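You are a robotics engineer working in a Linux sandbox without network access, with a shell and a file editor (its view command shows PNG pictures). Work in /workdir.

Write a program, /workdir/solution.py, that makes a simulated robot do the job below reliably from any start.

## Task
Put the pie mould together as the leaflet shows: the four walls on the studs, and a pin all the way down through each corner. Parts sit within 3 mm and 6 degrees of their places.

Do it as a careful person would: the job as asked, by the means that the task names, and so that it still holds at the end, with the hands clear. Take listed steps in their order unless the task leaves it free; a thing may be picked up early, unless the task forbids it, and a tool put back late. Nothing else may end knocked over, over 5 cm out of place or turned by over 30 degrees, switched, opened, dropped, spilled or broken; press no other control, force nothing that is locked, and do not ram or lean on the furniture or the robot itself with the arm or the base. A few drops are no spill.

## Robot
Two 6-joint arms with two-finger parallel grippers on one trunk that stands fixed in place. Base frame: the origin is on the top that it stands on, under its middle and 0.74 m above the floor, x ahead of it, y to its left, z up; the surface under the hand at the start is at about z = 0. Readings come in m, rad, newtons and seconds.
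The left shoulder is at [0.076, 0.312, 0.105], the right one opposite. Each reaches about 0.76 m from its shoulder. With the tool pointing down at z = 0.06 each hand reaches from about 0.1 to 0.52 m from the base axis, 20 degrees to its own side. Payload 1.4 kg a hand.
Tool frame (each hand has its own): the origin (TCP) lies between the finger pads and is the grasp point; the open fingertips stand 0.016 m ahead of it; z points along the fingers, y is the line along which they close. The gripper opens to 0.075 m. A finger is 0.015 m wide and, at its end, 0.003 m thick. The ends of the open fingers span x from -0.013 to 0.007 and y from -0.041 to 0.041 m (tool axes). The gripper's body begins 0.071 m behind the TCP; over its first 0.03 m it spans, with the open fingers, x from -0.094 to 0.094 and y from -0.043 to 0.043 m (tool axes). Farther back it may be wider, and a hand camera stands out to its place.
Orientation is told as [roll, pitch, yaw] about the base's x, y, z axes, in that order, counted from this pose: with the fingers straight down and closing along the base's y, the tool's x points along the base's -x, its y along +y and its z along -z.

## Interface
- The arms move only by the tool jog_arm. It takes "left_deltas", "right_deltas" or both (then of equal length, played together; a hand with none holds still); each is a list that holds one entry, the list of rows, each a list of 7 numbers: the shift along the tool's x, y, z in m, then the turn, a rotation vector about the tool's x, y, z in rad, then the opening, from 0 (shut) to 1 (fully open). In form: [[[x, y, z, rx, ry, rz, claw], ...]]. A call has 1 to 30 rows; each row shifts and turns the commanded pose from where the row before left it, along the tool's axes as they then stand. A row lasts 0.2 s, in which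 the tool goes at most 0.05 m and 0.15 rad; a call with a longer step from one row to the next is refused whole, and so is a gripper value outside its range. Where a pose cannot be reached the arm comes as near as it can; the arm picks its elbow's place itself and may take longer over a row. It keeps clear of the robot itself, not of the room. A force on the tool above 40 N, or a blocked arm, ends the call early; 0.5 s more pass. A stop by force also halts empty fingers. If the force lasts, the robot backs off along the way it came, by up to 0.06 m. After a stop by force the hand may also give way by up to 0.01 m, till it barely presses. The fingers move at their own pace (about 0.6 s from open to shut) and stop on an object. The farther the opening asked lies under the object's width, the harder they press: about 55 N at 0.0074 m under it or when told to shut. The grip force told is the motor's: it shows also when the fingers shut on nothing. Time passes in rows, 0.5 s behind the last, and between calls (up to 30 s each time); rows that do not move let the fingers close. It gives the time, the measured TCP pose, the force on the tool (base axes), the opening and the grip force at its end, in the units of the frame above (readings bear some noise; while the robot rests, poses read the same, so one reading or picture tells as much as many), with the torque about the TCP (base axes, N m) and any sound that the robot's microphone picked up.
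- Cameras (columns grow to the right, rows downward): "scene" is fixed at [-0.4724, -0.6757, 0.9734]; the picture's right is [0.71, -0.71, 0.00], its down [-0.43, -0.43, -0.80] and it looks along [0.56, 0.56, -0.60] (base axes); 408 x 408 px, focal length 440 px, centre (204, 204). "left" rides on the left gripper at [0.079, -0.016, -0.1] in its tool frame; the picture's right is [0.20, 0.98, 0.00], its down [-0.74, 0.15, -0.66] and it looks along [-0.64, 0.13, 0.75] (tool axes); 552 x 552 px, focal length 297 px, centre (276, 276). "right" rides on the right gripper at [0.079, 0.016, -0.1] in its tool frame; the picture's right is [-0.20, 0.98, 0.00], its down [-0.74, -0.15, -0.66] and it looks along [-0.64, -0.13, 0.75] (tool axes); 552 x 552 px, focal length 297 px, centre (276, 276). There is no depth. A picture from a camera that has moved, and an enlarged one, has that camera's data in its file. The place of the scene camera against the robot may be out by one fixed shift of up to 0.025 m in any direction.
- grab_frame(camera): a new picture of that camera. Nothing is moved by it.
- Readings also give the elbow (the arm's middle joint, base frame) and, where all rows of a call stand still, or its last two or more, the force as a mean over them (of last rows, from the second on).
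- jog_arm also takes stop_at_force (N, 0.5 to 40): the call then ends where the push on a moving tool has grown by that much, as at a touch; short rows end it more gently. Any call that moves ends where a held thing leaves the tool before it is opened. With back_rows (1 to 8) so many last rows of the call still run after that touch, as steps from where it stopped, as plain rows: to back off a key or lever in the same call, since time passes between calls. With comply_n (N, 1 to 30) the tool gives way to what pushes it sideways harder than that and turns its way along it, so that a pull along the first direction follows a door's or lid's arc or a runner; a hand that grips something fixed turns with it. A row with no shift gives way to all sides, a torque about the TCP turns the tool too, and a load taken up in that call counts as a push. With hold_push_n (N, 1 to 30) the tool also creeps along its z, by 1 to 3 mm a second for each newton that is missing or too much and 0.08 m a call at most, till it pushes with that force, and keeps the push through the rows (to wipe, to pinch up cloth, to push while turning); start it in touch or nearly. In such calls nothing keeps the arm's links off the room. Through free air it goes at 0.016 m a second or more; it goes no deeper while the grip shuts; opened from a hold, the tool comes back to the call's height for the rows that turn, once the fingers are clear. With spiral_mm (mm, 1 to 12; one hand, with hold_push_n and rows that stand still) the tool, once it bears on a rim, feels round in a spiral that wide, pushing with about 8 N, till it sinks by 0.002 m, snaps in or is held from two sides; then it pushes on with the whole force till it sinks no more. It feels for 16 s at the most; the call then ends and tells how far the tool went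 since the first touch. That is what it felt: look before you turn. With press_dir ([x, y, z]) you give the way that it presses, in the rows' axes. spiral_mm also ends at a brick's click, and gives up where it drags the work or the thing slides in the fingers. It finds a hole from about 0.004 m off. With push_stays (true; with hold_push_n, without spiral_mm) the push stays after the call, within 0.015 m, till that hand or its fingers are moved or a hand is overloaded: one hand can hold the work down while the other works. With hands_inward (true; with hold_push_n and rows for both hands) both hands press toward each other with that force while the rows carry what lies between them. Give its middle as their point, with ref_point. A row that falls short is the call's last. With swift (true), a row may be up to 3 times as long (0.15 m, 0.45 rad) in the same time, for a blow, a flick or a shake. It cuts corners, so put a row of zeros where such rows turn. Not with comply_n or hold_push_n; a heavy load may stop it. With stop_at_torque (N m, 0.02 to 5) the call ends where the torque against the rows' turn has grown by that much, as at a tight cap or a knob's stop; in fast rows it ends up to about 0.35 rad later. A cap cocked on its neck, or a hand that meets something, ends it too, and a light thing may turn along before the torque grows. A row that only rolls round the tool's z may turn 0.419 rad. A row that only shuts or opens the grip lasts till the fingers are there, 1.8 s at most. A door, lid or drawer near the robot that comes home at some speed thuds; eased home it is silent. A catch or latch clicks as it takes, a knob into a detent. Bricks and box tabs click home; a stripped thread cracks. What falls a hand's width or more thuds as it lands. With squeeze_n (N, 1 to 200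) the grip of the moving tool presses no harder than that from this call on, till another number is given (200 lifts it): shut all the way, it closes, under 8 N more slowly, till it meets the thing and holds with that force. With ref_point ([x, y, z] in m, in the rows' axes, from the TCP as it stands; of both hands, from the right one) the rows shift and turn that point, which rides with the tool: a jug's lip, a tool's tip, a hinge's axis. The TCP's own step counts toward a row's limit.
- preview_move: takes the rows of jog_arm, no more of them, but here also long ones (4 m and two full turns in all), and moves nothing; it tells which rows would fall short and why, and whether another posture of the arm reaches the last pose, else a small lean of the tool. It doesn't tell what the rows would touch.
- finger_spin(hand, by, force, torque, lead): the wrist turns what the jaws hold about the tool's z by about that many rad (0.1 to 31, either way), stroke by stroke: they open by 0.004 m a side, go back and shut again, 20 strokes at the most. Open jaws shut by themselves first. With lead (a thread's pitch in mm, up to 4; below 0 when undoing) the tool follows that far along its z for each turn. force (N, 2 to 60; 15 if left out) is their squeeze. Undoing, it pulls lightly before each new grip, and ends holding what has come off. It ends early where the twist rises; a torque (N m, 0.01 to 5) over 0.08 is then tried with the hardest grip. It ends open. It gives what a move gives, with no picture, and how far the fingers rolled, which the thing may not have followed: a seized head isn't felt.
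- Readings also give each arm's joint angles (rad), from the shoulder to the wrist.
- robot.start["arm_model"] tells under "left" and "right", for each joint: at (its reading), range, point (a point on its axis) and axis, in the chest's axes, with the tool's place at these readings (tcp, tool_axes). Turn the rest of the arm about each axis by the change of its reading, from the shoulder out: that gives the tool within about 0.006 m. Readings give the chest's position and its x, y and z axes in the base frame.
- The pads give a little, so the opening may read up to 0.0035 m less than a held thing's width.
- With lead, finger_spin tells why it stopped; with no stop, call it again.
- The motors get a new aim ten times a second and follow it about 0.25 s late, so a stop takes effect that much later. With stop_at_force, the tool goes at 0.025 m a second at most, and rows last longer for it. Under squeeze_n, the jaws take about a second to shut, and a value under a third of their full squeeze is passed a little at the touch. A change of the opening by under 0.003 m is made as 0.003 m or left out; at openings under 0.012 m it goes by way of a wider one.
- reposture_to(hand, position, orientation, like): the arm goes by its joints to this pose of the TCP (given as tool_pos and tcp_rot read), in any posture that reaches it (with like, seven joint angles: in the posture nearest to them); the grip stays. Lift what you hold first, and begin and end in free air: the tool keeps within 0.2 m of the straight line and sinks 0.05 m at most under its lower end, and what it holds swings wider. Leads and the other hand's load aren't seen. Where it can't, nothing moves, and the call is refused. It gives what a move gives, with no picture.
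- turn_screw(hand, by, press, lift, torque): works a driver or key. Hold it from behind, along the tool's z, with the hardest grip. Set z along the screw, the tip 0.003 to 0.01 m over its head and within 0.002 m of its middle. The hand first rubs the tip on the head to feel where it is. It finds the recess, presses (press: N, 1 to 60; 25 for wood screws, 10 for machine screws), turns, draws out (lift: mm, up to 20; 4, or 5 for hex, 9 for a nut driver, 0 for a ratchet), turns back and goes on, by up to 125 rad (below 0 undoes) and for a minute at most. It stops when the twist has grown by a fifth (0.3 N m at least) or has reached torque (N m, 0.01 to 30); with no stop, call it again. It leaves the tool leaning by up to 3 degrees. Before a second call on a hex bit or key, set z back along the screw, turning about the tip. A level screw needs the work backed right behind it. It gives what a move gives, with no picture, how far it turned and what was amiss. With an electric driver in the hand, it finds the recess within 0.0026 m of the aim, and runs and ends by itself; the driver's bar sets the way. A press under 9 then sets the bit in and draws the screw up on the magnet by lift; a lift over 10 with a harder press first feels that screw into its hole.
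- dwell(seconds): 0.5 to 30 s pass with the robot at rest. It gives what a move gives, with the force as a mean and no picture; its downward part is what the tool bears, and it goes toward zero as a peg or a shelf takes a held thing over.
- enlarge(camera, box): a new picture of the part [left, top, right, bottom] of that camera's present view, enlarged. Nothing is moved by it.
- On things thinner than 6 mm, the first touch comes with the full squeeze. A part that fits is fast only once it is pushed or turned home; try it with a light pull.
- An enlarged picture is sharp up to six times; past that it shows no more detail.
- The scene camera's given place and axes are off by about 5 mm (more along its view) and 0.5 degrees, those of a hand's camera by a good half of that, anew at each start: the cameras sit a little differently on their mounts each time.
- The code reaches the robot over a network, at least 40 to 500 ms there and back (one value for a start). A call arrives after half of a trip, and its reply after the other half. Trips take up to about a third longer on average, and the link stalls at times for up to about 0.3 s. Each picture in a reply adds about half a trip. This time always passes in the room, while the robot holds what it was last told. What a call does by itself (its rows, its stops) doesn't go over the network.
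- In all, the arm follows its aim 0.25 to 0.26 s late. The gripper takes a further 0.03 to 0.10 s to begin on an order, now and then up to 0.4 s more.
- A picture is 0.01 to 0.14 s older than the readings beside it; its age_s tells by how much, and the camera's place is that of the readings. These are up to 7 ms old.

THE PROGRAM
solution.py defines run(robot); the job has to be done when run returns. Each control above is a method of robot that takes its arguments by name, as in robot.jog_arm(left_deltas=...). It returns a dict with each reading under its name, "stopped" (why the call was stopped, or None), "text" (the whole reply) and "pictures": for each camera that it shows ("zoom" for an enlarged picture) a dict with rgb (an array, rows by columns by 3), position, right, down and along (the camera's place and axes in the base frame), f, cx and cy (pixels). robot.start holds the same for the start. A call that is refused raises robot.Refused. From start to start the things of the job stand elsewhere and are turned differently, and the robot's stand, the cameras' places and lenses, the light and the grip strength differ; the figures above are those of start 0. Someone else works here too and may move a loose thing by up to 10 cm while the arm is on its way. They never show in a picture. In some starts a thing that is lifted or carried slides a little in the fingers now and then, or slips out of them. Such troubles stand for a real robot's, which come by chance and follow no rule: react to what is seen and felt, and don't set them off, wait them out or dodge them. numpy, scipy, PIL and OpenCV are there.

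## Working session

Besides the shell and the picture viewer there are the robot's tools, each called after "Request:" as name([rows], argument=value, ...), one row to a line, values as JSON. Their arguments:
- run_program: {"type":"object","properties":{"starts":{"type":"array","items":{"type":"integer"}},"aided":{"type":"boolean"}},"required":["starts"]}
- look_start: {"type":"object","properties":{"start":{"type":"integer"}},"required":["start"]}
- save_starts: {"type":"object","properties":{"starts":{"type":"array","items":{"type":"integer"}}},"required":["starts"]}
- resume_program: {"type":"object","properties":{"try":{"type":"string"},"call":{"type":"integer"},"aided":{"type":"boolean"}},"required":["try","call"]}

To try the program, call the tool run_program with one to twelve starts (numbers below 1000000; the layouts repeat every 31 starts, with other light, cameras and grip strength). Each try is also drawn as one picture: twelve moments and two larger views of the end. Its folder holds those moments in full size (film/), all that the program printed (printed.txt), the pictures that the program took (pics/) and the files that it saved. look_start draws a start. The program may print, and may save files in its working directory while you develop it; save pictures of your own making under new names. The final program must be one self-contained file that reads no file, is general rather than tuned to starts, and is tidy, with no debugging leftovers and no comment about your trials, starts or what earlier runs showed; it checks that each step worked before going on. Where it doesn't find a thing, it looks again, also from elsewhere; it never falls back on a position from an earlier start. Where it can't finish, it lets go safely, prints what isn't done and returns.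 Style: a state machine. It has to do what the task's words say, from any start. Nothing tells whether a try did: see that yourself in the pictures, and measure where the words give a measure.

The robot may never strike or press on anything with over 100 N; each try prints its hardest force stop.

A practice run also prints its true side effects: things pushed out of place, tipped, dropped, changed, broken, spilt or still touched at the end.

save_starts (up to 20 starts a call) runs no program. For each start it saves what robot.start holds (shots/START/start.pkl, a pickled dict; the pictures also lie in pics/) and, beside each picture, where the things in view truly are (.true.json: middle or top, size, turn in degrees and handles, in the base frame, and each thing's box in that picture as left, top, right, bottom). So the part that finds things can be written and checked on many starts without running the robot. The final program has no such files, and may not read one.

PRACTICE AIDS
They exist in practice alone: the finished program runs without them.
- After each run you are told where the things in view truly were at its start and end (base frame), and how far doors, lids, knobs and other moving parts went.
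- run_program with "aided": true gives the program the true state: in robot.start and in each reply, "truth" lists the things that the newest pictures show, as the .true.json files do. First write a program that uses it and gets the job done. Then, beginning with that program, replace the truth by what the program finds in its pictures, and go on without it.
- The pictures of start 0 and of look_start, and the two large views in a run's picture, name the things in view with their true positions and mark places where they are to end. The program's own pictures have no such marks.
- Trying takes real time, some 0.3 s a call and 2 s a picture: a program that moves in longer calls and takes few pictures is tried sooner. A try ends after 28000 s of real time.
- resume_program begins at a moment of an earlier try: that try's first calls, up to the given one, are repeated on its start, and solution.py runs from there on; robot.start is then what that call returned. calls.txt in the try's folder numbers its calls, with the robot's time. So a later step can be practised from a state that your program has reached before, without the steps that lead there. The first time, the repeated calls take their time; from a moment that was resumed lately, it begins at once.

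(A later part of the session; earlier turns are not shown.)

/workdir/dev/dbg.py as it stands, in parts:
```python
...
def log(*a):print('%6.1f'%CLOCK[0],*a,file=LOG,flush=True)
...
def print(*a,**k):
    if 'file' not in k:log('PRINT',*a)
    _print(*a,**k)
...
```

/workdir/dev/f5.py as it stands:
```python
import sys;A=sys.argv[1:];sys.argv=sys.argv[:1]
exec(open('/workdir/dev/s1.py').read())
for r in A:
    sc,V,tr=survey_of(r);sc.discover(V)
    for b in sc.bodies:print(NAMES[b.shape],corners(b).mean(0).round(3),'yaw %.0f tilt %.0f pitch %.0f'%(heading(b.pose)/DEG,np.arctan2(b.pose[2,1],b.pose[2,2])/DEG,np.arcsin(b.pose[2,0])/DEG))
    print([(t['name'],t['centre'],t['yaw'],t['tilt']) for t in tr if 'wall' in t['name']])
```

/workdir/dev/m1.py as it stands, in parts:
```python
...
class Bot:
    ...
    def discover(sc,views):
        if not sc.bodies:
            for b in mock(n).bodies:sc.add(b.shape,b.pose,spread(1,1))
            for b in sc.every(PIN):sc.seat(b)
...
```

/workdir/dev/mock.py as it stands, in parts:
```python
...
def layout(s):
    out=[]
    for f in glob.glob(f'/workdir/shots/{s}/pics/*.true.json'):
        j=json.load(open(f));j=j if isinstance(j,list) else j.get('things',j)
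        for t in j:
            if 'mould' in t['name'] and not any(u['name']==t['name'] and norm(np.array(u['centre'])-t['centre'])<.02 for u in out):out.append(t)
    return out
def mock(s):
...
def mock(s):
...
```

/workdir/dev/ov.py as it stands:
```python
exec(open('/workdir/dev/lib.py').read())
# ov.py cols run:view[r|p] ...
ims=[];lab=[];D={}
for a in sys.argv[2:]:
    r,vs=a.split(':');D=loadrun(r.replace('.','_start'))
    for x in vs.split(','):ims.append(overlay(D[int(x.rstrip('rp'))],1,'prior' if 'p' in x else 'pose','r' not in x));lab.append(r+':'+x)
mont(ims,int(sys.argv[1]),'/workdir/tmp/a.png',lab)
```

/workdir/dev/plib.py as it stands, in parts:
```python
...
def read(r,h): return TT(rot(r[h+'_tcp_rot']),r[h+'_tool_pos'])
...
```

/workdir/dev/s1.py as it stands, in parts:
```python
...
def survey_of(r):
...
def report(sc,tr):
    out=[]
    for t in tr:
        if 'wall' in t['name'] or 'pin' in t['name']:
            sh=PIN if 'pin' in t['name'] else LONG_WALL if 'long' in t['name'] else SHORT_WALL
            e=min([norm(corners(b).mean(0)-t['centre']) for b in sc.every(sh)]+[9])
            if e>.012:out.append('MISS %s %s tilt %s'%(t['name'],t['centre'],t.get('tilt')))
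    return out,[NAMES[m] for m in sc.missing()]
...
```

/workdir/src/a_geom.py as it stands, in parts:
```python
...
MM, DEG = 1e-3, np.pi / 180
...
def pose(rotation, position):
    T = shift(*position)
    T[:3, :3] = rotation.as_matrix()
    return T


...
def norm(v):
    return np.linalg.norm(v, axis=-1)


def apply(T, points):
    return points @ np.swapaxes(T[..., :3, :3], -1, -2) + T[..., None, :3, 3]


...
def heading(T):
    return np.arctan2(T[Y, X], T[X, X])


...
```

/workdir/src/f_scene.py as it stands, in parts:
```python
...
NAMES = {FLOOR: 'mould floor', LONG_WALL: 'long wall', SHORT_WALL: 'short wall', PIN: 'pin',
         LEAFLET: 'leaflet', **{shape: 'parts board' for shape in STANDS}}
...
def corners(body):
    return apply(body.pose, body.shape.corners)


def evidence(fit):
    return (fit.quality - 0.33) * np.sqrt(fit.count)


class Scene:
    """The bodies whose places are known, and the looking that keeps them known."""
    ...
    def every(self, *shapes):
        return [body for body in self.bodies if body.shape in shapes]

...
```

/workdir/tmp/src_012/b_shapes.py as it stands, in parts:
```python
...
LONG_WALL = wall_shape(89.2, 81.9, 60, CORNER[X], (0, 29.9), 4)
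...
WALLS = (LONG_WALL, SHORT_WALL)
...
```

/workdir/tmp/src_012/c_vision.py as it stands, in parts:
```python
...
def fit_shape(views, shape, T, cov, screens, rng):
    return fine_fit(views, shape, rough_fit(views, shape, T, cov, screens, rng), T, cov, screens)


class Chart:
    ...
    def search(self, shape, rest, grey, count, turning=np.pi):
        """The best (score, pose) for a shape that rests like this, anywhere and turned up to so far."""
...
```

```bash
cd /workdir; grep -n "FETCH long12" -A12 runs/018_start50/log.txt | cut -c1-170;  awk '$1>2080 && $1<2300' runs/018_start50/log.txt | grep -v "route" | cut -c1-170 | head -90
```

```text
144: 369.8 FETCH long12 right slot 1 cost 11.2 grip[-11.3 0.4 55.1 0.0 135.0 0.0] 0.034
145- 369.8    route l 1 [ 0.8  -0.5   1.85  1.45  0.    0.  ]
146- 376.1    route r 1 [ 0.11  0.1   1.77  0.88 -0.32 -0.86]
147- 380.6    v89 r x1.7 long12 q0.26 n286 UNSEEN d[3.7 -3.7 -2.3 0.3 -0.8 1.3] 
148- 380.6    route r 1 [ 0.38  0.09  1.8   0.66  0.19 -0.12]
149- 384.9    v90 r x1.0 long12 q0.28 n309 UNSEEN d[-1.1 0.1 -1.4 7.7 -2.3 2.7] 
150- 384.9    route r 1 [ 0.48  0.17  1.83  0.85  0.28 -1.88]
151- 391.0    v91 r x1.0 long12 q0.34 n289 UNSEEN d[0.2 -2.3 1.5 -1.8 2.2 0.5] 
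152- 391.0 PRINT Setback in fetch: the long wall is not where it was.
153- 391.0 RECOVER
154- 391.0 SURVEY
155- 391.0    route r 1 [-0.8  -0.5   1.85  1.45 -0.   -0.  ]
156- 428.8    found floor0 [0.297 0.027 0.007] yaw 8 tilt -0 None on None
2092.1    v463 l x1.0 floor0 q0.64 n429 d[-1.0 0.1 0.6 0.5 0.7 -0.0] 
2092.1    sits v463 long5 True q0.69 n234 d[0.1 0.0 0.3 0.2 0.2 -0.0] spin 0
2092.1 FETCH long32 left slot 1 cost 2.5 grip[20.0 0.4 52.2 0.0 180.0 0.0] 0.034
2097.2    v464 l x1.0 long32 q0.65 n240 d[0.2 -0.5 1.3 -0.3 -0.5 -0.2] 
2097.2   grasp left long32 grip[20.0 0.4 52.2 0.0 180.0 0.0] 0.034 up
2101.8    v465 l x1.0 long32 q0.72 n170 d[0.4 -0.1 -0.1 -0.2 0.0 -0.1] 
2103.7    glide l miss [ -1.4   7.9 -11.4] 0.7deg F [10. -5.  2.]
2104.9    glide l miss [-2.4  4.7 -8.3] 0.2deg F [-4.  1. -2.]
2106.2    glide l miss [-1.9  2.4 -5.7] 0.1deg F [-3.  1. -1.]
2107.4    glide l miss [-0.5  1.2 -2.3] 0.1deg F [-2.  2. -1.]
2109.7    glide l miss [ 1.   2.3 -3.4] 0.3deg F [-4.  1. -1.]
2110.9    glide l miss [-0.6  1.5 -4.9] 0.3deg F [10. -4.  2.]
2112.1    glide l miss [ 0.2  0.9 -0.4] 0.2deg F [-3.  2. -0.]
2113.4    grip l 0 -> 0.0026 59.8
2115.6    glide l miss [ -0.2  -0.5 -10.8] 1.0deg F [ 3. -1. -1.]
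2115.6    v466 l x1.0 long32 q0.68 n66 d[0.3 1.0 -0.1 -0.6 -0.3 -0.0] hold[-0.1 1.1 -0.7 0.5 5.6 -0.0]
2115.6 LINE_UP long32 left slot 1 cost 2.4 grip[20.0 0.4 52.2 0.0 180.0 0.0] 0.034
2124.7    v467 l x1.0 floor0 q0.68 n205 d[-0.7 0.6 0.4 -0.2 -0.0 -0.0] 
2124.7    v467 l x1.0 long32 q0.85 n70 d[0.2 0.1 0.9 0.1 -0.3 0.1] hold[-0.2 1.1 -1.5 0.4 5.5 -0.0]
2127.3    glide l miss [ -5.6   7.1 -12.5] 1.6deg F [ 2. -1. -0.]
2128.6    glide l miss [-5.5  7.1 -8.9] 1.6deg F [ 2. -2.  5.]
2129.8    glide l miss [-4.7  7.4 -8.8] 1.6deg F [-4.  3.  0.]
2131.0    glide l miss [-4.9  7.1 -8.7] 1.8deg F [-1.  2. -1.]
2132.3    glide l miss [-2.6  6.4 -7.9] 1.5deg F [ 2. -4.  0.]
2137.1    v468 r x2.4 floor0 q0.38 n177 UNSEEN d[-2.3 0.5 0.6 0.1 0.3 -0.0] 
2137.1    v468 r x2.4 long32 q0.61 n283 d[3.2 -1.4 2.4 0.1 0.2 0.4] hold[-2.7 0.9 -2.5 0.3 5.6 -0.1]
2137.1    v469 l x1.0 floor0 q0.71 n176 d[0.9 -0.8 1.1 -0.0 -0.3 -0.1] 
2137.1    v469 l x1.0 long32 q0.86 n72 d[0.4 0.1 -0.4 -0.0 -0.2 0.1] hold[-3.1 0.9 -2.8 0.3 5.5 -0.1]
2140.8    glide l miss [-1.5  0.2 -5.9] 0.2deg F [ 2. -2. -1.]
2142.1    glide l miss [ 0.8 -0.3 -3.9] 0.4deg F [-0. -1. -3.]
2143.3    glide l miss [ 1.5 -1.6 -2.1] 0.6deg F [ 0. -1. -2.]
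2144.6    glide l miss [ 0.  -1.6 -2.5] 0.5deg F [-2.  4. -4.]
2144.6    v470 r x2.4 floor0 q0.40 n166 UNSEEN d[-2.2 0.0 -1.1 -0.2 0.4 -0.1] 
2144.6    v470 r x2.4 long32 q0.64 n280 d[-0.1 0.7 0.1 0.2 0.1 0.1] hold[-3.2 0.9 -2.9 0.3 5.5 -0.1]
2144.6    v471 l x1.0 floor0 q0.73 n172 d[0.2 0.4 0.3 0.2 -0.3 -0.1] 
2144.6    v471 l x1.0 long32 q0.85 n71 d[0.1 0.1 -0.2 -0.0 -0.1 0.0] hold[-3.2 0.9 -2.8 0.3 5.6 -0.2]
2148.2    glide l miss [ 1.  -1.7 -1.1] 0.4deg F [-1. -2. -1.]
2149.4    glide l miss [ 0.6 -0.4 -1.5] 0.2deg F [ 1. -2. -1.]
2150.7    glide l miss [ 0.7  0.5 -1.8] 0.2deg F [-2.  3. -3.]
2151.9    glide l miss [ 0.1  0.1 -0.5] 0.2deg F [-1. -1. -1.]
2151.9    v472 r x2.4 floor0 q0.48 n209 d[-2.4 0.1 -1.2 -0.2 0.4 -0.2] 
2151.9    v472 r x2.4 long32 q0.65 n278 d[0.5 0.4 -0.2 0.0 0.2 -0.3] hold[-2.1 0.8 -3.2 0.3 6.1 -0.1]
2151.9    v473 l x1.0 floor0 q0.75 n194 d[-0.0 -0.3 0.0 0.2 -0.1 -0.1] 
2151.9    v473 l x1.0 long32 q0.85 n71 d[0.2 0.0 -0.1 -0.1 -0.2 0.1] hold[-2.0 0.9 -3.1 0.3 6.0 -0.2]
2155.2    glide l miss [1.2 1.1 0.1] 0.3deg F [ 2. -5. -1.]
2156.5    glide l miss [ 0.3 -0.3 -0.5] 0.2deg F [ 0.  1. -2.]
2157.7    glide l miss [-0.2  0.2 -0.3] 0.1deg F [ 0. -0. -2.]
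2157.7    v474 r x2.4 floor0 q0.41 n211 UNSEEN d[-0.3 -0.2 0.1 -0.2 0.1 -0.1] 
2157.7    v474 r x2.4 long32 q0.65 n279 d[-0.5 -0.1 0.3 0.0 0.2 0.1] hold[-1.8 0.9 -3.2 0.3 6.1 -0.2]
2157.7    v475 l x1.0 floor0 q0.74 n200 d[-0.0 -0.3 0.6 0.1 -0.2 -0.1] 
2157.7    v475 l x1.0 long32 q0.85 n72 d[0.2 0.0 -0.1 -0.0 -0.2 0.1] hold[-1.9 0.8 -3.4 0.3 6.0 -0.2]
2160.9    glide l miss [0.3 0.3 0.2] 0.2deg F [ 1. -0. -2.]
2160.9    v476 r x2.4 floor0 q0.44 n211 d[-0.3 -0.1 -0.1 -0.2 0.1 -0.1] 
2160.9    v476 r x2.4 long32 q0.65 n279 d[-0.2 0.1 0.3 0.1 0.2 0.0] hold[-1.8 0.8 -3.5 0.3 6.3 -0.2]
2160.9    v477 l x1.0 floor0 q0.72 n200 d[-0.1 0.1 0.3 0.1 -0.2 -0.1] 
2160.9    v477 l x1.0 long32 q0.85 n72 d[0.2 -0.0 -0.2 -0.0 -0.2 0.1] hold[-1.8 0.8 -3.5 0.3 6.1 -0.2]
2164.4    glide l miss [-0.  -0.4  0.4] 0.2deg F [-1.  4. -5.]
2164.4    v478 r x2.4 floor0 q0.43 n210 d[-0.1 -0.1 -0.1 -0.2 0.0 -0.1] 
2164.4    v478 r x2.4 long32 q0.64 n278 d[-0.7 -0.1 0.2 0.0 0.2 0.1] hold[-1.4 0.8 -3.7 0.3 6.3 -0.2]
2164.4    v479 l x1.0 floor0 q0.72 n200 d[-0.4 0.0 -0.0 0.2 0.0 -0.1] 
2164.4    v479 l x1.0 long32 q0.83 n72 d[0.1 -0.0 -0.2 -0.0 -0.1 0.0] hold[-1.5 0.8 -3.5 0.3 6.1 -0.2]
2164.4 LOWER
2169.0    glide l miss [-0.3 -0.   3.6] 0.2deg F [ 0.  0. -1.]
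2169.0    v480 r x2.4 floor0 q0.43 n150 d[-0.9 -0.4 0.2 -0.0 0.1 -0.1] 
2169.0    v480 r x2.4 long32 q0.58 n271 d[-0.1 0.3 0.2 0.0 0.0 -0.0] hold[-1.5 0.8 -3.6 0.3 6.2 -0.2]
2169.0    v481 l x1.0 floor0 q0.73 n180 d[0.4 -0.5 0.1 -0.0 -0.2 0.1] 
2169.0    v481 l x1.0 long32 q0.75 n72 d[0.2 0.1 -0.3 -0.0 -0.3 0.1] hold[-1.1 0.9 -3.5 0.3 6.1 -0.2]
2169.0    berth long32 1 -0.7 -0.3 0.6 0.1 -0.0 0.1
2172.7    grip l 0.02 -> 0.0195 0.0
2175.0    glide l miss [ 1.1 -2.6  4.4] 1.2deg F [ 2. -3.  2.]
2175.0 CHECK
2175.0    v482 r x1.7 floor0 q0.57 n237 d[-0.2 -0.5 0.1 0.6 -0.0 0.1] 
2175.0    sits v482 long32 True q0.60 n291 d[-0.7 0.0 0.9 0.3 0.1 0.2] spin 180
2175.0 FETCH short4 right slot 0 cost 0.5 grip[-4.1 0.4 52.5 0.0 165.0 0.0] 0.034
2186.9    v483 r x1.6 short4 q0.77 n262 d[2.1 1.4 1.8 -0.1 0.2 0.3] 
2186.9   grasp right short4 grip[-4.1 0.4 52.5 0.0 165.0 0.0] 0.034 up
2192.1    v484 r x1.0 short4 q0.72 n214 d[-1.2 0.2 0.0 0.2 -0.4 0.2] 
2194.0    glide r miss [ -1.3  -5.2 -14.3] 1.0deg F [2. 0. 0.]
2195.3    glide r miss [-1.7 -4.  -9.4] 0.6deg F [-2. -1. -1.]
2196.5    glide r miss [-0.5 -2.3 -5.1] 0.3deg F [5. 1. 2.]
2197.8    glide r miss [-1.3 -2.2 -3.9] 0.4deg F [-0. -0.  2.]
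2200.0    glide r miss [-1.1 -1.1 -4. ] 0.3deg F [ 0. -0.  0.]
2201.2    glide r miss [ 0.4 -0.7 -1.6] 0.1deg F [ 2. -1.  1.]
2202.5    glide r miss [ 0.3 -1.  -1.4] 0.1deg F [-1. -1.  1.]
2203.7    glide r miss [ 0.3 -0.5 -1.4] 0.2deg F [0. 0. 0.]
2205.0    grip r 0 -> 0.0023 59.8
2207.2    glide r miss [-2.1 -1.2 -4.8] 0.7deg F [3. 1. 0.]
2207.2    v485 r x1.0 short4 q0.72 n119 d[-0.0 0.6 1.3 0.3 -0.3 -0.1] hold[-0.1 0.2 -1.3 -0.3 -0.3 0.1]
2207.2 LINE_UP short4 right slot 0 cost 0.5 grip[-4.1 0.4 52.5 0.0 165.0 0.0] 0.034
2211.7    v486 r x1.0 floor0 q0.67 n466 d[-0.4 1.2 0.4 0.2 0.2 0.2] 
```

```bash
cd /workdir; awk '$1>2211 && $1<2330' runs/018_start50/log.txt | cut -c1-150 | head -75; python dev/ov.py 3 018.50:89r,90r,91r,488,489,493
```

```text
2211.7    v486 r x1.0 floor0 q0.67 n466 d[-0.4 1.2 0.4 0.2 0.2 0.2] 
2211.7    v486 r x1.0 short4 q0.78 n120 d[-0.2 -0.1 0.4 -0.0 -0.1 -0.1] hold[0.1 0.2 -1.6 -0.2 -0.4 0.2]
2214.4    glide r miss [-1.2 -7.4 -7.8] 0.7deg F [1. 3. 6.]
2215.7    glide r miss [-2.2 -7.  -3.8] 0.6deg F [1. 1. 8.]
2216.9    glide r miss [-2.4 -6.6 -3.7] 0.7deg F [-0. -2.  6.]
2218.2    glide r miss [-2.2 -5.5 -3.9] 1.1deg F [-1. -3.  3.]
2219.4    glide r miss [-1.8 -5.  -3.9] 1.3deg F [0. 0. 5.]
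2219.4    route l 1 [-0.08 -1.03  2.41  1.26  0.81 -0.65]
2224.0    v487 l x2.8 floor0 q0.39 n321 UNSEEN d[-1.3 0.5 -4.4 0.7 0.6 0.5] 
2224.0    v487 l x2.8 short4 q0.72 n227 d[1.0 1.6 -2.2 0.4 0.3 -0.1] hold[-0.2 0.1 -1.1 -0.3 0.1 0.2]
2224.0    v488 r x1.6 floor0 q0.68 n257 d[-0.1 0.9 -0.2 -0.5 0.2 0.1] 
2224.0    v488 r x1.6 short4 q0.78 n119 d[-0.2 -0.1 0.3 -0.0 -0.4 -0.0] hold[-0.1 0.1 -1.3 -0.3 -0.1 0.2]
2227.7    glide r miss [-6.5 -2.9 11. ] 1.1deg F [-2. -1. 13.]
2228.9    glide r miss [-6.2 -1.4  9. ] 1.2deg F [-3.  1. 13.]
2230.3    glide r miss [-5.2  1.8  5.8] 1.4deg F [-2.  2. 13.]
2231.5    glide r miss [-5.2  2.8  4.3] 1.6deg F [-3.  0. 13.]
2231.5    v489 l x2.9 floor0 q0.44 n308 d[0.0 -0.2 -1.1 0.5 -0.0 0.6] 
2231.5    v489 l x2.9 short4 q0.70 n212 d[-9.8 2.4 3.1 0.3 13.6 -0.1] hold[-3.8 2.2 -3.4 -0.6 13.4 0.4]
2231.5    v490 r x1.6 floor0 q0.71 n239 d[2.4 -1.1 -0.8 -0.2 0.1 -0.3] 
2231.5    v490 r x1.6 short4 q0.78 n101 d[-1.0 -2.4 -1.4 -0.4 -0.2 0.0] hold[-2.0 0.2 -2.6 -0.1 13.2 0.2]
2236.2    glide r miss [-7.5  8.5  2.1] 3.3deg F [-4.  0. 10.]
2237.5    glide r miss [-7.3  8.6  2.1] 3.1deg F [-6. -0. 11.]
2238.7    glide r miss [-7.   8.5  2. ] 3.0deg F [-6. -2. 11.]
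2240.0    glide r miss [-7.1  7.4  1.8] 2.8deg F [-4. -0. 11.]
2240.0    v491 l x2.9 floor0 q0.41 n316 UNSEEN d[-0.7 -0.5 -1.3 0.5 -0.2 0.5] 
2240.0    v491 l x2.9 short4 q0.69 n198 d[-12.1 3.6 4.4 0.7 17.3 -0.1] hold[-7.4 3.2 -3.8 -0.7 30.5 0.5]
2240.0    v492 r x1.5 floor0 q0.57 n240 d[1.0 0.5 -0.1 -0.5 -0.0 0.4] 
2240.0    v492 r x1.5 short4 q0.75 n103 d[-1.1 -3.3 -1.9 -0.6 -0.3 -0.1] hold[-5.2 0.4 -3.1 0.0 30.3 0.2]
2244.6    glide r miss [ 0.7 -0.9 -4.6] 1.7deg F [-6. -3.  9.]
2245.9    glide r miss [  0.4   0.9 -10.7] 1.9deg F [-3.  2.  2.]
2247.1    glide r miss [  0.2   0.9 -11.7] 1.5deg F [-2.  4.  0.]
2248.4    glide r miss [  0.1   1.  -11.6] 1.4deg F [-1.  4. -1.]
2248.4    v493 l x3.1 floor0 q0.51 n327 d[-3.2 2.1 1.9 0.3 -0.1 0.3] 
2248.4    v493 l x3.1 short4 q0.63 n172 d[-0.6 2.5 -0.3 0.4 0.3 -0.0] hold[-5.3 0.4 -3.1 0.0 30.5 0.2]
2248.4    v494 r x1.4 floor0 q0.50 n219 d[1.1 -3.0 -2.6 0.1 0.3 -0.0] 
2248.4    v494 r x1.4 short4 q0.78 n50 d[0.4 -0.2 0.3 -0.1 -0.4 0.1] hold[-5.1 0.4 -3.3 0.1 30.4 0.2]
2253.1    glide r miss [ 0.8  0.5 -7.7] 0.9deg F [-2.  5. -2.]
2254.3    glide r miss [ 2.4 -0.3 -2.8] 1.2deg F [-3.  3. -1.]
2255.6    glide r miss [ 2.6 -0.4 -2.8] 1.1deg F [-2.  3. -1.]
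2256.8    glide r miss [ 2.6 -0.5 -2.6] 1.0deg F [-3.  3. -1.]
2256.8    v495 l x3.0 floor0 q0.46 n334 d[-0.6 0.5 0.6 -0.2 0.2 -0.2] 
2256.8    v495 l x3.0 short4 q0.69 n182 d[0.2 0.0 -0.3 -0.0 0.2 0.1] hold[-5.2 0.4 -2.9 0.1 30.6 0.1]
2256.8    v496 r x1.4 floor0 q0.56 n230 d[0.0 -0.7 -0.2 0.3 0.4 0.2] 
2256.8    v496 r x1.4 short4 q0.71 n52 d[0.5 -0.2 0.2 -0.1 -0.4 0.1] hold[-5.2 0.4 -3.3 0.1 30.2 0.1]
2260.7    glide r miss [ 2.1  0.2 -1.8] 0.9deg F [-2.  3. -1.]
2261.9    glide r miss [ 2.   0.1 -1.8] 0.8deg F [-1.  3. -1.]
2263.2    glide r miss [ 2.7  0.1 -0.7] 0.7deg F [-2.  3. -4.]
2264.4    glide r miss [ 2.7 -0.1 -0.9] 0.6deg F [-3.  3. -2.]
2264.4    v497 l x3.0 floor0 q0.48 n335 d[-0.3 0.2 0.1 -0.1 0.4 -0.3] 
2264.4    v497 l x3.0 short4 q0.70 n183 d[-0.4 0.1 -0.5 -0.0 0.4 0.0] hold[-5.1 0.4 -3.0 0.1 30.6 0.1]
2264.4    v498 r x1.4 floor0 q0.54 n227 d[-0.2 -0.6 -0.4 0.3 0.2 -0.0] 
2264.4    v498 r x1.4 short4 q0.71 n56 d[0.6 -0.2 0.3 -0.1 -0.4 0.1] hold[-5.2 0.4 -3.3 0.1 30.2 0.1]
2264.4 LOWER
2269.6    glide r miss [ 2.8  0.7 14.2] 1.5deg F [-4. -1.  7.]
2269.6 PRINT Setback in lower: the short wall does not go down.
2269.6 GIVE_UP
2272.4    glide r miss [ 8.4 -8.8 -4.6] 4.1deg F [-0. -1. -2.]
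2272.4    route r 2 [ 0.71 -0.05  2.03  0.52  0.37  0.39]
2288.3    route l 1 [-0.47 -0.27  2.33  0.14  0.56 -1.16]
2291.2    v499 l x2.1 short4 q0.73 n227 d[-1.3 -1.2 1.0 -0.6 0.3 0.1] hold[-5.2 0.4 -3.4 0.1 30.4 0.0]
2294.1    glide r miss [  0.1  -5.1 -10.9] 0.4deg F [-2.  0.  2.]
2295.3    glide r miss [ -1.1  -5.8 -10.5] 0.6deg F [-3. -2. -2.]
2296.6    glide r miss [ -3.5  -5.3 -10. ] 1.3deg F [ 2. -0.  1.]
2297.8    glide r miss [-2.8 -3.1 -7.2] 1.0deg F [-0. -1. -2.]
2299.7    glide r miss [2.1 0.8 4.5] 1.0deg F [-1. -0.  2.]
2300.9    grip r 0.023 -> 0.0234 0.0
2303.2    glide r miss [-0.7 -0.2 -3.3] 0.1deg F [ 0. -1. -2.]
2303.2 FINISH
2303.2    route l 1 [ 0.8  -0.5   1.85  1.45  0.    0.  ]
2306.3    route r 1 [-0.8  -0.5   1.85  1.45 -0.   -0.  ]
2309.6 PRINT Not in place: 2 of 2 short walls, 4 of 4 pins
2309.6 cpu 943.679064919
```

View /workdir/tmp/a.png

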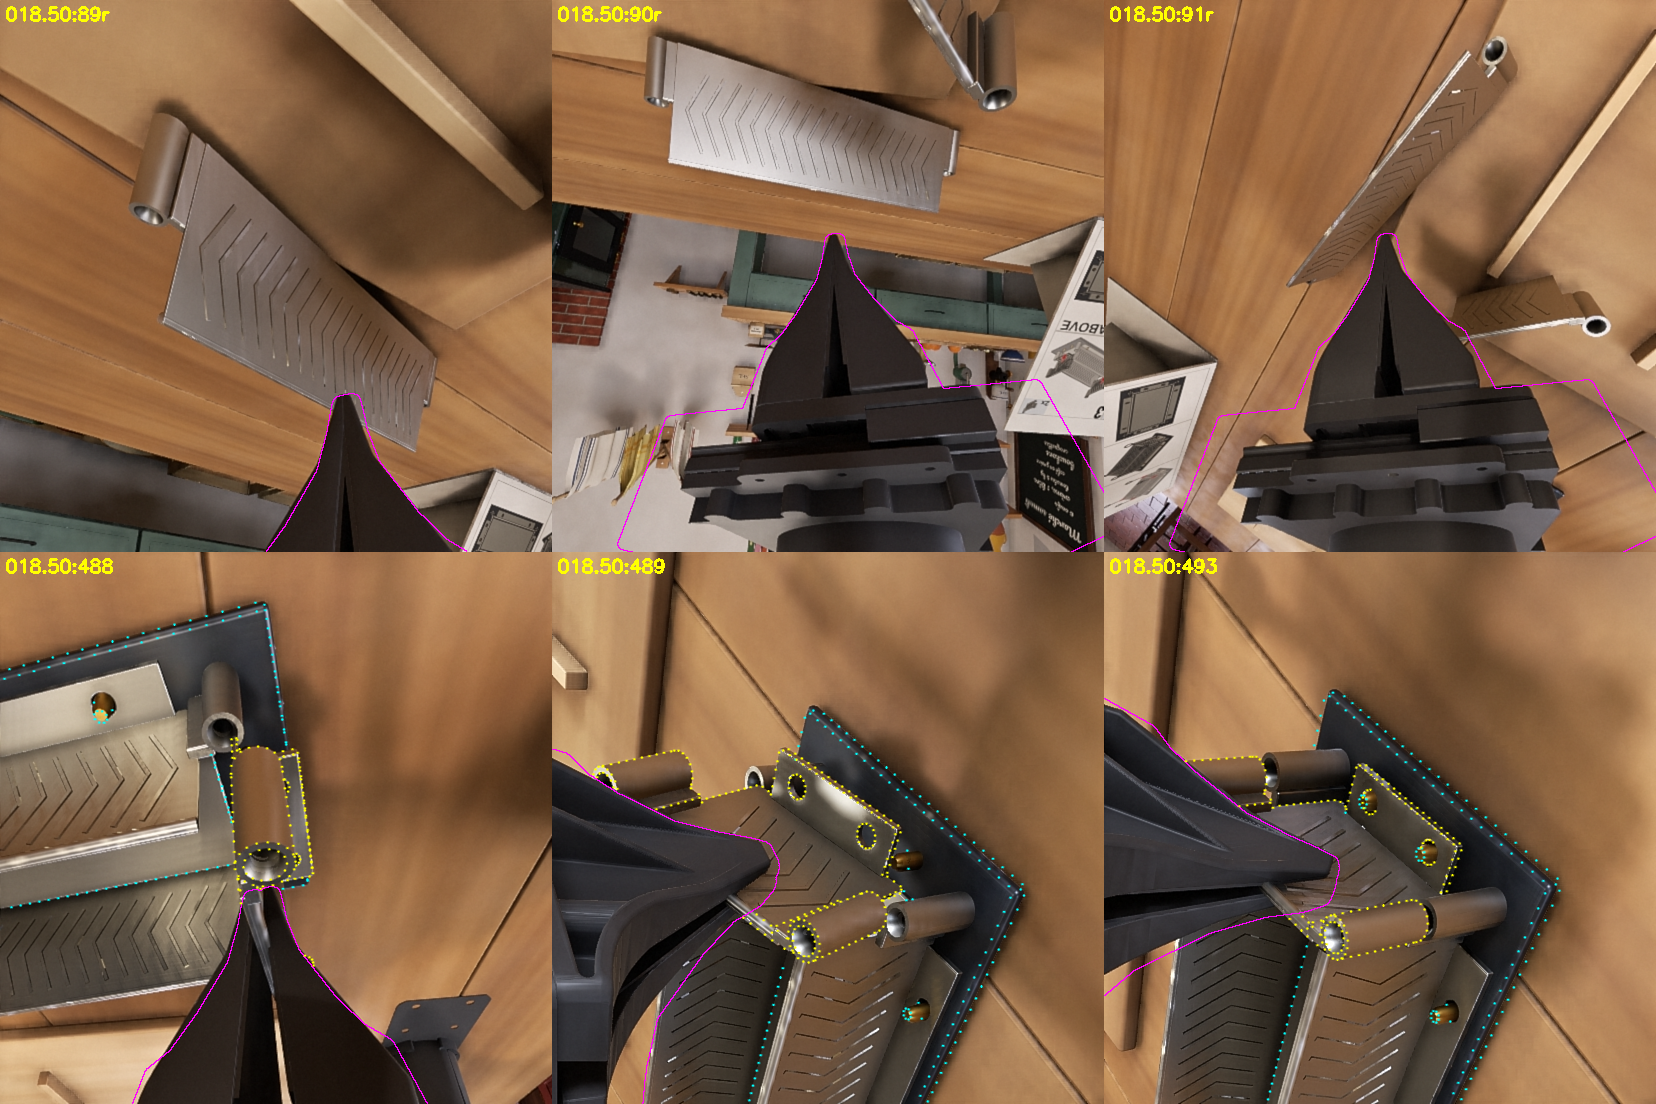

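```bash
cd /workdir; grep -n "PRINT\|STOP" runs/018_start49/log.txt | cut -c1-150 | head -14; grep "route" runs/018_start49/log.txt | awk '{print}' | grep -- "-[01]\.[0-9]* *[12]\.[0-9]" | head -0; cat > dev/vp.py <<'E'
exec(open('/workdir/dev/lib.py').read())
import re
# first-sight residual of the floor per view vs shoulder angle
rows=[]
for f in sorted(glob.glob('/workdir/runs/01[1-8]_start*/log.txt')):
    last={}
    for l in open(f):
        m=re.search(r'route (\w) \d+ \[(.*)\]',l)
        if m:last[m.group(1)]=np.array(m.group(2).split(),float);continue
        m=re.search(r'v\d+ (\w) x\S+ floor0 q(\S+) n(\d+)( UNSEEN)? d\[(.*?)\]',l)
        if m and m.group(1) in last:
            q=last.pop(m.group(1));d=np.array(m.group(5).split(),float)
            if int(m.group(3))>80:rows.append([*q,float(m.group(2)),norm(d[:3]),norm(d[3:]),int(f.split('start')[1].split('/')[0])])
R=np.array(rows);print(len(R))
for j in (1,2,3):
  e=np.percentile(R[:,j],[0,3,8,15,30,50,70,90,100])
  for a,b in zip(e,e[1:]):
    s=R[(R[:,j]>=a)&(R[:,j]<=b)];print(j,'%.2f..%.2f'%(a,b),len(s),'q %.2f'%np.median(s[:,6]),'bad %.2f'%(s[:,6]<.45).mean(),'d',np.percentile(s[:,7],[50,90]).round(1),np.percentile(s[:,8],[50,90]).round(1))
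print(R[R[:,1]<-.6].round(2))
E
python dev/vp.py
```

```text
158: 237.1 PRINT Setback in line_up: the mould floor is not where it should be.
184: 265.4 PRINT Setback in line_up: the mould floor is not where it should be.
200: 285.8 PRINT Setback in line_up: the right arm has no free way.
226: 316.1 PRINT Setback in line_up: the mould floor is not where it should be.
267: 401.5 PRINT Setback in line_up: right hand out of reach, approached as far as the arm can.
272: 404.1 PRINT Setback in line_up: the right arm has no free way.
276: 404.1 PRINT Setback in line_up: the right arm has no free way.
280: 404.1 PRINT Setback in line_up: the right arm has no free way.
284: 416.6 PRINT Setback in set_aside: the right arm has no free way.
288: 426.2 PRINT Setback in set_aside: the right arm has no free way.
292: 435.6 PRINT Setback in set_aside: the right arm has no free way.
296: 447.6 PRINT Setback in set_aside: the right arm has no free way.
303: 457.9 PRINT Setback in fetch: the right arm has no free way.
306: 457.9 PRINT Setback in fetch: the right arm has no free way.
324
1 -1.28..-0.99 11 q 0.42 bad 0.55 d [4.6 7.3] [0.8 1. ]
1 -0.99..-0.64 18 q 0.58 bad 0.06 d [2.  3.3] [0.4 0.8]
1 -0.64..-0.38 25 q 0.59 bad 0.00 d [1.7 2.7] [0.4 0.6]
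1 -0.38..-0.11 51 q 0.61 bad 0.02 d [1.5 2.6] [0.3 0.6]
1 -0.11..0.15 67 q 0.60 bad 0.04 d [1.7 3.3] [0.4 0.7]
1 0.15..0.36 66 q 0.64 bad 0.05 d [1.8 2.9] [0.4 0.6]
1 0.36..0.60 66 q 0.68 bad 0.05 d [1.6 3.5] [0.3 0.7]
1 0.60..0.85 35 q 0.68 bad 0.00 d [1.6 3. ] [0.3 0.6]
2 0.61..0.78 13 q 0.70 bad 0.00 d [2.6 3.2] [0.2 0.5]
2 0.78..0.91 17 q 0.68 bad 0.00 d [1.3 2.6] [0.3 0.6]
2 0.91..1.10 25 q 0.65 bad 0.00 d [1.2 2.3] [0.4 0.6]
2 1.10..1.37 50 q 0.71 bad 0.08 d [1.6 3.6] [0.3 0.8]
2 1.37..1.77 70 q 0.63 bad 0.01 d [1.8 2.9] [0.4 0.6]
2 1.77..2.05 68 q 0.61 bad 0.06 d [1.6 3. ] [0.4 0.7]
2 2.05..2.41 69 q 0.59 bad 0.07 d [1.6 3.1] [0.4 0.9]
2 2.41..2.80 36 q 0.55 bad 0.17 d [1.8 4.6] [0.3 0.9]
3 -0.53..0.06 10 q 0.63 bad 0.00 d [1.9 2.8] [0.3 0.4]
3 0.06..0.38 17 q 0.64 bad 0.06 d [1.5 2.4] [0.4 0.7]
3 0.38..0.58 26 q 0.60 bad 0.00 d [1.7 3. ] [0.3 0.6]
3 0.58..0.85 50 q 0.59 bad 0.04 d [1.5 3.1] [0.3 0.6]
3 0.85..1.11 72 q 0.63 bad 0.10 d [1.4 3.3] [0.3 0.6]
3 1.11..1.28 81 q 0.65 bad 0.06 d [1.5 3.3] [0.4 0.8]
3 1.28..1.40 65 q 0.65 bad 0.05 d [2.  3.5] [0.5 0.7]
3 1.40..1.52 33 q 0.64 bad 0.03 d [1.9 2.9] [0.3 0.7]
[[-0.63 -0.99  2.46  0.84  0.41 -0.39  0.61  3.89  0.84  0.  ]
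 [-0.67 -0.62  2.45  0.55  0.2  -0.73  0.54  0.87  0.1   0.  ]
 [-0.62 -0.8   2.46  0.6   0.47 -1.39  0.56  2.6   0.37  8.  ]
 [-0.14 -0.81  2.33  0.96  0.78 -0.16  0.45  3.04  0.14  8.  ]
 [-0.95 -0.76  2.4   0.69  0.37  0.82  0.59  1.71  0.33 35.  ]
 [ 0.64 -0.74  2.41  0.7  -0.11 -1.09  0.6   3.1   0.1  35.  ]
 [-0.68 -0.64  2.41  0.41  0.67 -0.9   0.49  1.3   0.37 35.  ]
 [ 0.13 -0.78  2.48  0.69 -0.62  0.34  0.5   2.19  0.2  34.  ]
 [-0.61 -0.66  2.11  1.34 -0.32 -0.62  0.58  1.05  0.57 54.  ]
 [-0.88 -0.99  2.42  0.9  -0.1  -0.87  0.65  2.91  0.84 59.  ]
 [-0.9  -1.04  2.54  0.55  0.   -1.47  0.69  1.45  0.22 59.  ]
 [-0.54 -0.71  2.52  0.59  0.22 -1.15  0.67  1.26  0.35 59.  ]
 [ 0.02 -1.17  2.59  0.92 -0.73 -1.32  0.53  4.14  1.02 41.  ]
 [ 0.56 -1.07  2.77  0.48 -0.28  1.18  0.5   4.56  0.51 41.  ]
 [-0.25 -0.79  2.62  0.54 -0.89  1.61  0.55  1.32  0.33 41.  ]
 [-0.14 -0.8   2.45  1.14 -0.99 -1.8   0.59  2.49  0.57 44.  ]
 [-0.01 -0.88  2.37  1.12 -0.85  0.18  0.61  2.66  0.73 44.  ]
 [-2.01 -0.87  2.5   0.85 -0.7  -1.23  0.41  0.32  0.33 45.  ]
 [-0.68 -0.64  2.63  0.24  0.99 -0.76  0.52  0.36  0.33 45.  ]
 [ 0.81 -0.87  2.42  0.73 -0.68  1.07  0.55  0.95  0.42 45.  ]
 [ 0.59 -0.9   2.59  0.4  -0.61  0.72  0.6   0.79  0.2  45.  ]
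 [ 0.99 -1.28  2.55  1.08 -0.1  -0.95  0.14  8.82  0.92 49.  ]
 [ 1.25 -0.9   2.1   1.46  0.16 -1.17  0.6  17.98  2.48 49.  ]
 [ 1.16 -1.1   2.29  1.28  0.05 -0.92  0.32  6.57  0.93 49.  ]
 [ 1.63 -1.05  2.8   0.77  0.54 -1.23  0.12  0.51  0.41 49.  ]
 [ 0.46 -1.21  2.57  1.13 -0.54 -1.35  0.42  7.27  1.12 49.  ]
 [ 1.17 -1.14  2.41  1.15  0.05 -0.86  0.09  5.96  0.75 49.  ]
 [ 0.77 -0.63  2.53  0.35 -0.35 -0.44  0.67  2.13  0.4  50.  ]
 [ 0.26 -0.63  2.7   0.75  0.92 -1.18  0.64  1.24  0.24 50.  ]
 [-0.08 -1.03  2.41  1.26  0.81 -0.65  0.39  4.62  1.05 50.  ]]
```

```bash
cd /workdir; cat > dev/lay.py <<'E'
exec(open('/workdir/dev/mock.py').read())
for s in range(31):
    L=layout(s);print(s,'floor',[(t['centre'][:2],t['yaw']) for t in L if 'floor' in t['name']],' | '.join('%s %s t%d z%s'%(t['name'][0],t['centre'][:2],t['tilt'],t['foot_top_z']) for t in L if 'wall' in t['name'] and (t['tilt']>1 or t['foot_top_z'][0]>.013)),'nw',sum('wall' in t['name'] for t in L),'pins',[t['tilt'] for t in L if 'pin' in t['name'] and t['tilt']>4])
E
python dev/lay.py
```

```text
0 floor [([0.341, 0.041], 22.0)] l [0.326, 0.567] t100 z[-0.011, 0.019] nw 4 pins []
1 floor [([0.264, 0.038], -135.0)]  nw 4 pins []
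2 floor [([0.323, 0.038], 163.0)] s [0.402, -0.09] t95 z[-0.005, 0.019] nw 4 pins []
3 floor [([0.398, -0.053], 4.0)]  nw 4 pins []
4 floor [([0.23, -0.025], 132.0)] s [0.18, -0.459] t90 z[0.0, 0.019] nw 4 pins []
5 floor [([0.31, 0.041], 47.0)] l [0.502, -0.319] t96 z[-0.001, 0.034] nw 4 pins []
6 floor [([0.323, 0.16], -1.0)] l [0.287, 0.649] t5 z[0.0, 0.079] nw 4 pins []
7 floor [([0.313, 0.062], -139.0)]  nw 4 pins []
8 floor [([0.256, 0.079], 112.0)]  nw 4 pins []
9 floor [([0.341, 0.126], 10.0)] s [0.312, 0.203] t85 z[0.0, 0.027] | s [0.35, -0.122] t90 z[0.012, 0.031] nw 4 pins []
10 floor [([0.362, -0.016], -2.0)] l [0.237, 0.425] t4 z[0.0, 0.075] | l [0.158, -0.219] t90 z[0.0, 0.019] nw 4 pins []
11 floor [([0.344, -0.045], 160.0)]  nw 4 pins []
12 floor [([0.312, -0.123], 178.0)]  nw 4 pins []
13 floor [([0.33, -0.034], -145.0)]  nw 3 pins []
14 floor [([0.203, -0.04], -87.0)] l [0.308, 0.272] t90 z[0.012, 0.031] nw 4 pins []
15 floor [([0.333, 0.06], -8.0)]  nw 4 pins []
16 floor [([0.255, 0.042], -83.0)]  nw 4 pins []
17 floor [([0.338, 0.178], -173.0)]  nw 4 pins []
18 floor [([0.277, -0.027], 31.0)] s [0.479, -0.248] t90 z[0.0, 0.019] nw 4 pins []
19 floor [([0.29, 0.023], -172.0)] s [0.202, 0.168] t13 z[-0.003, 0.079] | l [0.48, -0.192] t15 z[-0.002, 0.08] nw 4 pins []
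20 floor [([0.387, -0.081], 179.0)]  nw 4 pins []
21 floor [([0.411, 0.047], -4.0)]  nw 4 pins []
22 floor [([0.405, 0.13], -164.0)] l [0.463, -0.09] t8 z[-0.001, 0.084] nw 4 pins []
23 floor [([0.297, 0.194], -176.0)] s [0.131, -0.215] t90 z[0.0, 0.019] nw 4 pins []
24 floor [([0.238, 0.063], 109.0)]  nw 4 pins []
25 floor [([0.393, 0.095], 88.0)] s [0.279, 0.235] t107 z[0.0, 0.038] nw 4 pins []
26 floor [([0.214, -0.018], 4.0)]  nw 4 pins []
27 floor [([0.392, -0.058], 173.0)] s [0.223, 0.156] t90 z[0.012, 0.031] nw 3 pins []
28 floor [([0.265, 0.067], -58.0)] l [0.283, 0.584] t90 z[0.0, 0.019] | s [0.425, 0.366] t90 z[0.012, 0.031] | l [0.497, -0.076] t100 z[-0.011, 0.019] nw 4 pins []
29 floor [([0.336, -0.01], 29.0)] s [0.161, -0.481] t90 z[0.0, 0.019] nw 4 pins []
30 floor [([0.209, -0.063], -21.0)] l [0.488, -0.182] t100 z[-0.011, 0.019] nw 4 pins []
```

```bash
cd /workdir; ls runs | tr '\n' ' '; cp -r src tmp/src_013; cat > dev/f7.py <<'E'
import sys;A=sys.argv[1:];sys.argv=sys.argv[:1]
exec(open('/workdir/dev/s1.py').read())
_ad=Scene._admit
def ad(sc,views,guesses,doubt,cov):
    if guesses and guesses[0][0] in WALLS:
        print('admit',len(guesses))
        for sh,T in guesses:
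            f=fit_shape(views,sh,T,doubt,sc.bodies,sc.rng);c=apply(f.pose,sh.corners).mean(0)
            near=[t for t in TR if 'wall' in t['name'] and ('long' in t['name'])==(sh is LONG_WALL) and norm(c-t['centre'])<.025]
            if near or evidence(f)>1:print('  ',NAMES[sh],c.round(3),'yaw %.0f roll %.0f pitch %.0f'%(heading(f.pose)/DEG,np.arctan2(f.pose[2,1],f.pose[2,2])/DEG,np.arcsin(f.pose[2,0])/DEG),'q%.2f n%d ev%.1f'%(f.quality,f.count,evidence(f)),[(t['yaw'],t['tilt']) for t in near])
    _ad(sc,views,guesses,doubt,cov)
Scene._admit=ad
for r in A:
    sc,V,TR=survey_of(r);t0=time.time();sc.discover(V);print(r,report(sc,TR),time.time()-t0)
    for b in sc.every(*WALLS):print(NAMES[b.shape],corners(b).mean(0).round(3),'yaw %.0f tilt %.0f pitch %.0f'%(heading(b.pose)/DEG,np.arctan2(b.pose[2,1],b.pose[2,2])/DEG,np.arcsin(b.pose[2,0])/DEG))
    print([(t['name'],t['centre'],t['yaw'],t['tilt']) for t in TR if 'wall' in t['name']])
E
python dev/f7.py 018.50
```

```text
003_start9 004_start9 005_start2 005_start28 006_start0 006_start1 006_start10 006_start19 006_start2 006_start25 006_start28 006_start3 006_start4 006_start5 006_start6 006_start9 007_start1 007_start3 008_start0 008_start3 009_start0 009_start1 009_start10 009_start11 009_start2 009_start3 009_start4 009_start5 009_start6 009_start7 009_start8 009_start9 010_start1 010_start16 010_start7 010_start8 011_start0 011_start3 011_start8 012_start33 012_start34 012_start35 012_start36 013_start34 014_start34 015_start34 016_start9 017_start34 017_start40 017_start54 017_start59 018_start41 018_start44 018_start45 018_start49 018_start50 018_start58 019_start27 admit 32
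   long wall [0.425 0.333 0.045] yaw -70 roll -0 pitch -0 q0.49 n1084 ev5.2 [(110.0, 0)]
   long wall [ 0.264 -0.539 -0.013] yaw 0 roll -98 pitch 0 q0.37 n801 ev1.0 []
   short wall [ 0.362 -0.175  0.043] yaw 56 roll -0 pitch 0 q0.65 n1356 ev11.7 [(-124.0, 0)]
   short wall [0.204 0.173 0.039] yaw 89 roll -0 pitch 12 q0.56 n1065 ev7.6 [(-90.0, 13)]
   short wall [0.204 0.172 0.035] yaw 89 roll 1 pitch 6 q0.40 n1039 ev2.4 [(-90.0, 13)]
admit 16
018.50 (['MISS long mould wall [0.48, -0.192, 0.039] tilt 15'], ['long wall']) 104.63176941871643
short wall [ 0.362 -0.175  0.043] yaw 56 tilt -0 pitch 0
long wall [0.425 0.333 0.045] yaw -70 tilt -0 pitch -0
short wall [0.204 0.171 0.042] yaw 90 tilt 0 pitch 8
[('long mould wall', [0.422, 0.328, 0.043], 110.0, 0), ('short mould wall', [0.202, 0.168, 0.038], -90.0, 13), ('long mould wall', [0.48, -0.192, 0.039], 80.0, 15), ('short mould wall', [0.36, -0.178, 0.043], -124.0, 0)]
```

```bash
cd /workdir; cat > dev/gl.py <<'E'
import re,glob,numpy as np
for f in sorted(glob.glob('/workdir/runs/01[2-9]_start*/log.txt')+glob.glob('/workdir/runs/0[2-9]*_start*/log.txt')):
    seq=[];st=''
    for l in list(open(f))+['0 END']:
        m=re.search(r'([\d.]+) +glide (\w) miss \[(.*?)\] .* F \[(.*)\]',l)
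        if m:seq.append((float(m.group(1)),np.array(m.group(3).split(),float),m.group(4)));continue
        n=[np.linalg.norm(s[1]*(1,1,.6)) for s in seq]
        if any(b>5 and b>.85*a and t2[0]-t1[0]<1.45 for a,b,t1,t2 in zip(n,n[1:],seq,seq[1:])):print(f.split('/')[3],st,seq[0][0],[s[1].round().astype(int).tolist() for s in seq])
        seq=[]
        m=re.match(r' *[\d.]+ ([A-Z_]+ ?\w*)',l)
        if m and 'PRINT' not in l:st=m.group(1)
E
python dev/gl.py | cut -c1-230
```

```text
017_start34 LINE_UP short7 264.6 [[-2, 2, -8], [-2, 2, -10], [-1, 1, -6], [-1, 1, -6], [0, 1, -2]]
017_start54 LINE_UP long5 159.4 [[-1, -2, -9], [-2, -2, -6], [-3, -2, -6], [-2, -1, -6], [-2, -3, -5]]
018_start49 LINE_UP short6 261.8 [[-2, -2, 21], [-2, -2, 20], [-2, -2, 20], [-2, -2, 20]]
018_start49 LINE_UP short6 312.4 [[-2, -4, 20], [-1, -4, 20], [-1, -5, 20], [-1, -5, 19]]
018_start50 SET_ASIDE long31 2006.5 [[-6, 7, -14], [-6, 6, -13], [-6, 6, -12], [-6, 4, -11], [0, 1, -2]]
018_start50 LINE_UP long32 2127.3 [[-6, 7, -12], [-6, 7, -9], [-5, 7, -9], [-5, 7, -9], [-3, 6, -8]]
018_start50 LINE_UP short4 2214.4 [[-1, -7, -8], [-2, -7, -4], [-2, -7, -4], [-2, -6, -4], [-2, -5, -4]]
018_start50 LINE_UP short4 2227.7 [[-6, -3, 11], [-6, -1, 9], [-5, 2, 6], [-5, 3, 4]]
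018_start50 LINE_UP short4 2236.2 [[-8, 8, 2], [-7, 9, 2], [-7, 8, 2], [-7, 7, 2]]
018_start50 LINE_UP short4 2244.6 [[1, -1, -5], [0, 1, -11], [0, 1, -12], [0, 1, -12]]
018_start50 GIVE_UP 2294.1 [[0, -5, -11], [-1, -6, -10], [-4, -5, -10], [-3, -3, -7], [2, 1, 4]]
018_start58 LINE_UP long4 88.6 [[-5, -3, -5], [-4, -2, -5], [-2, -2, -4], [-2, 0, -3], [-2, -1, -3]]
```

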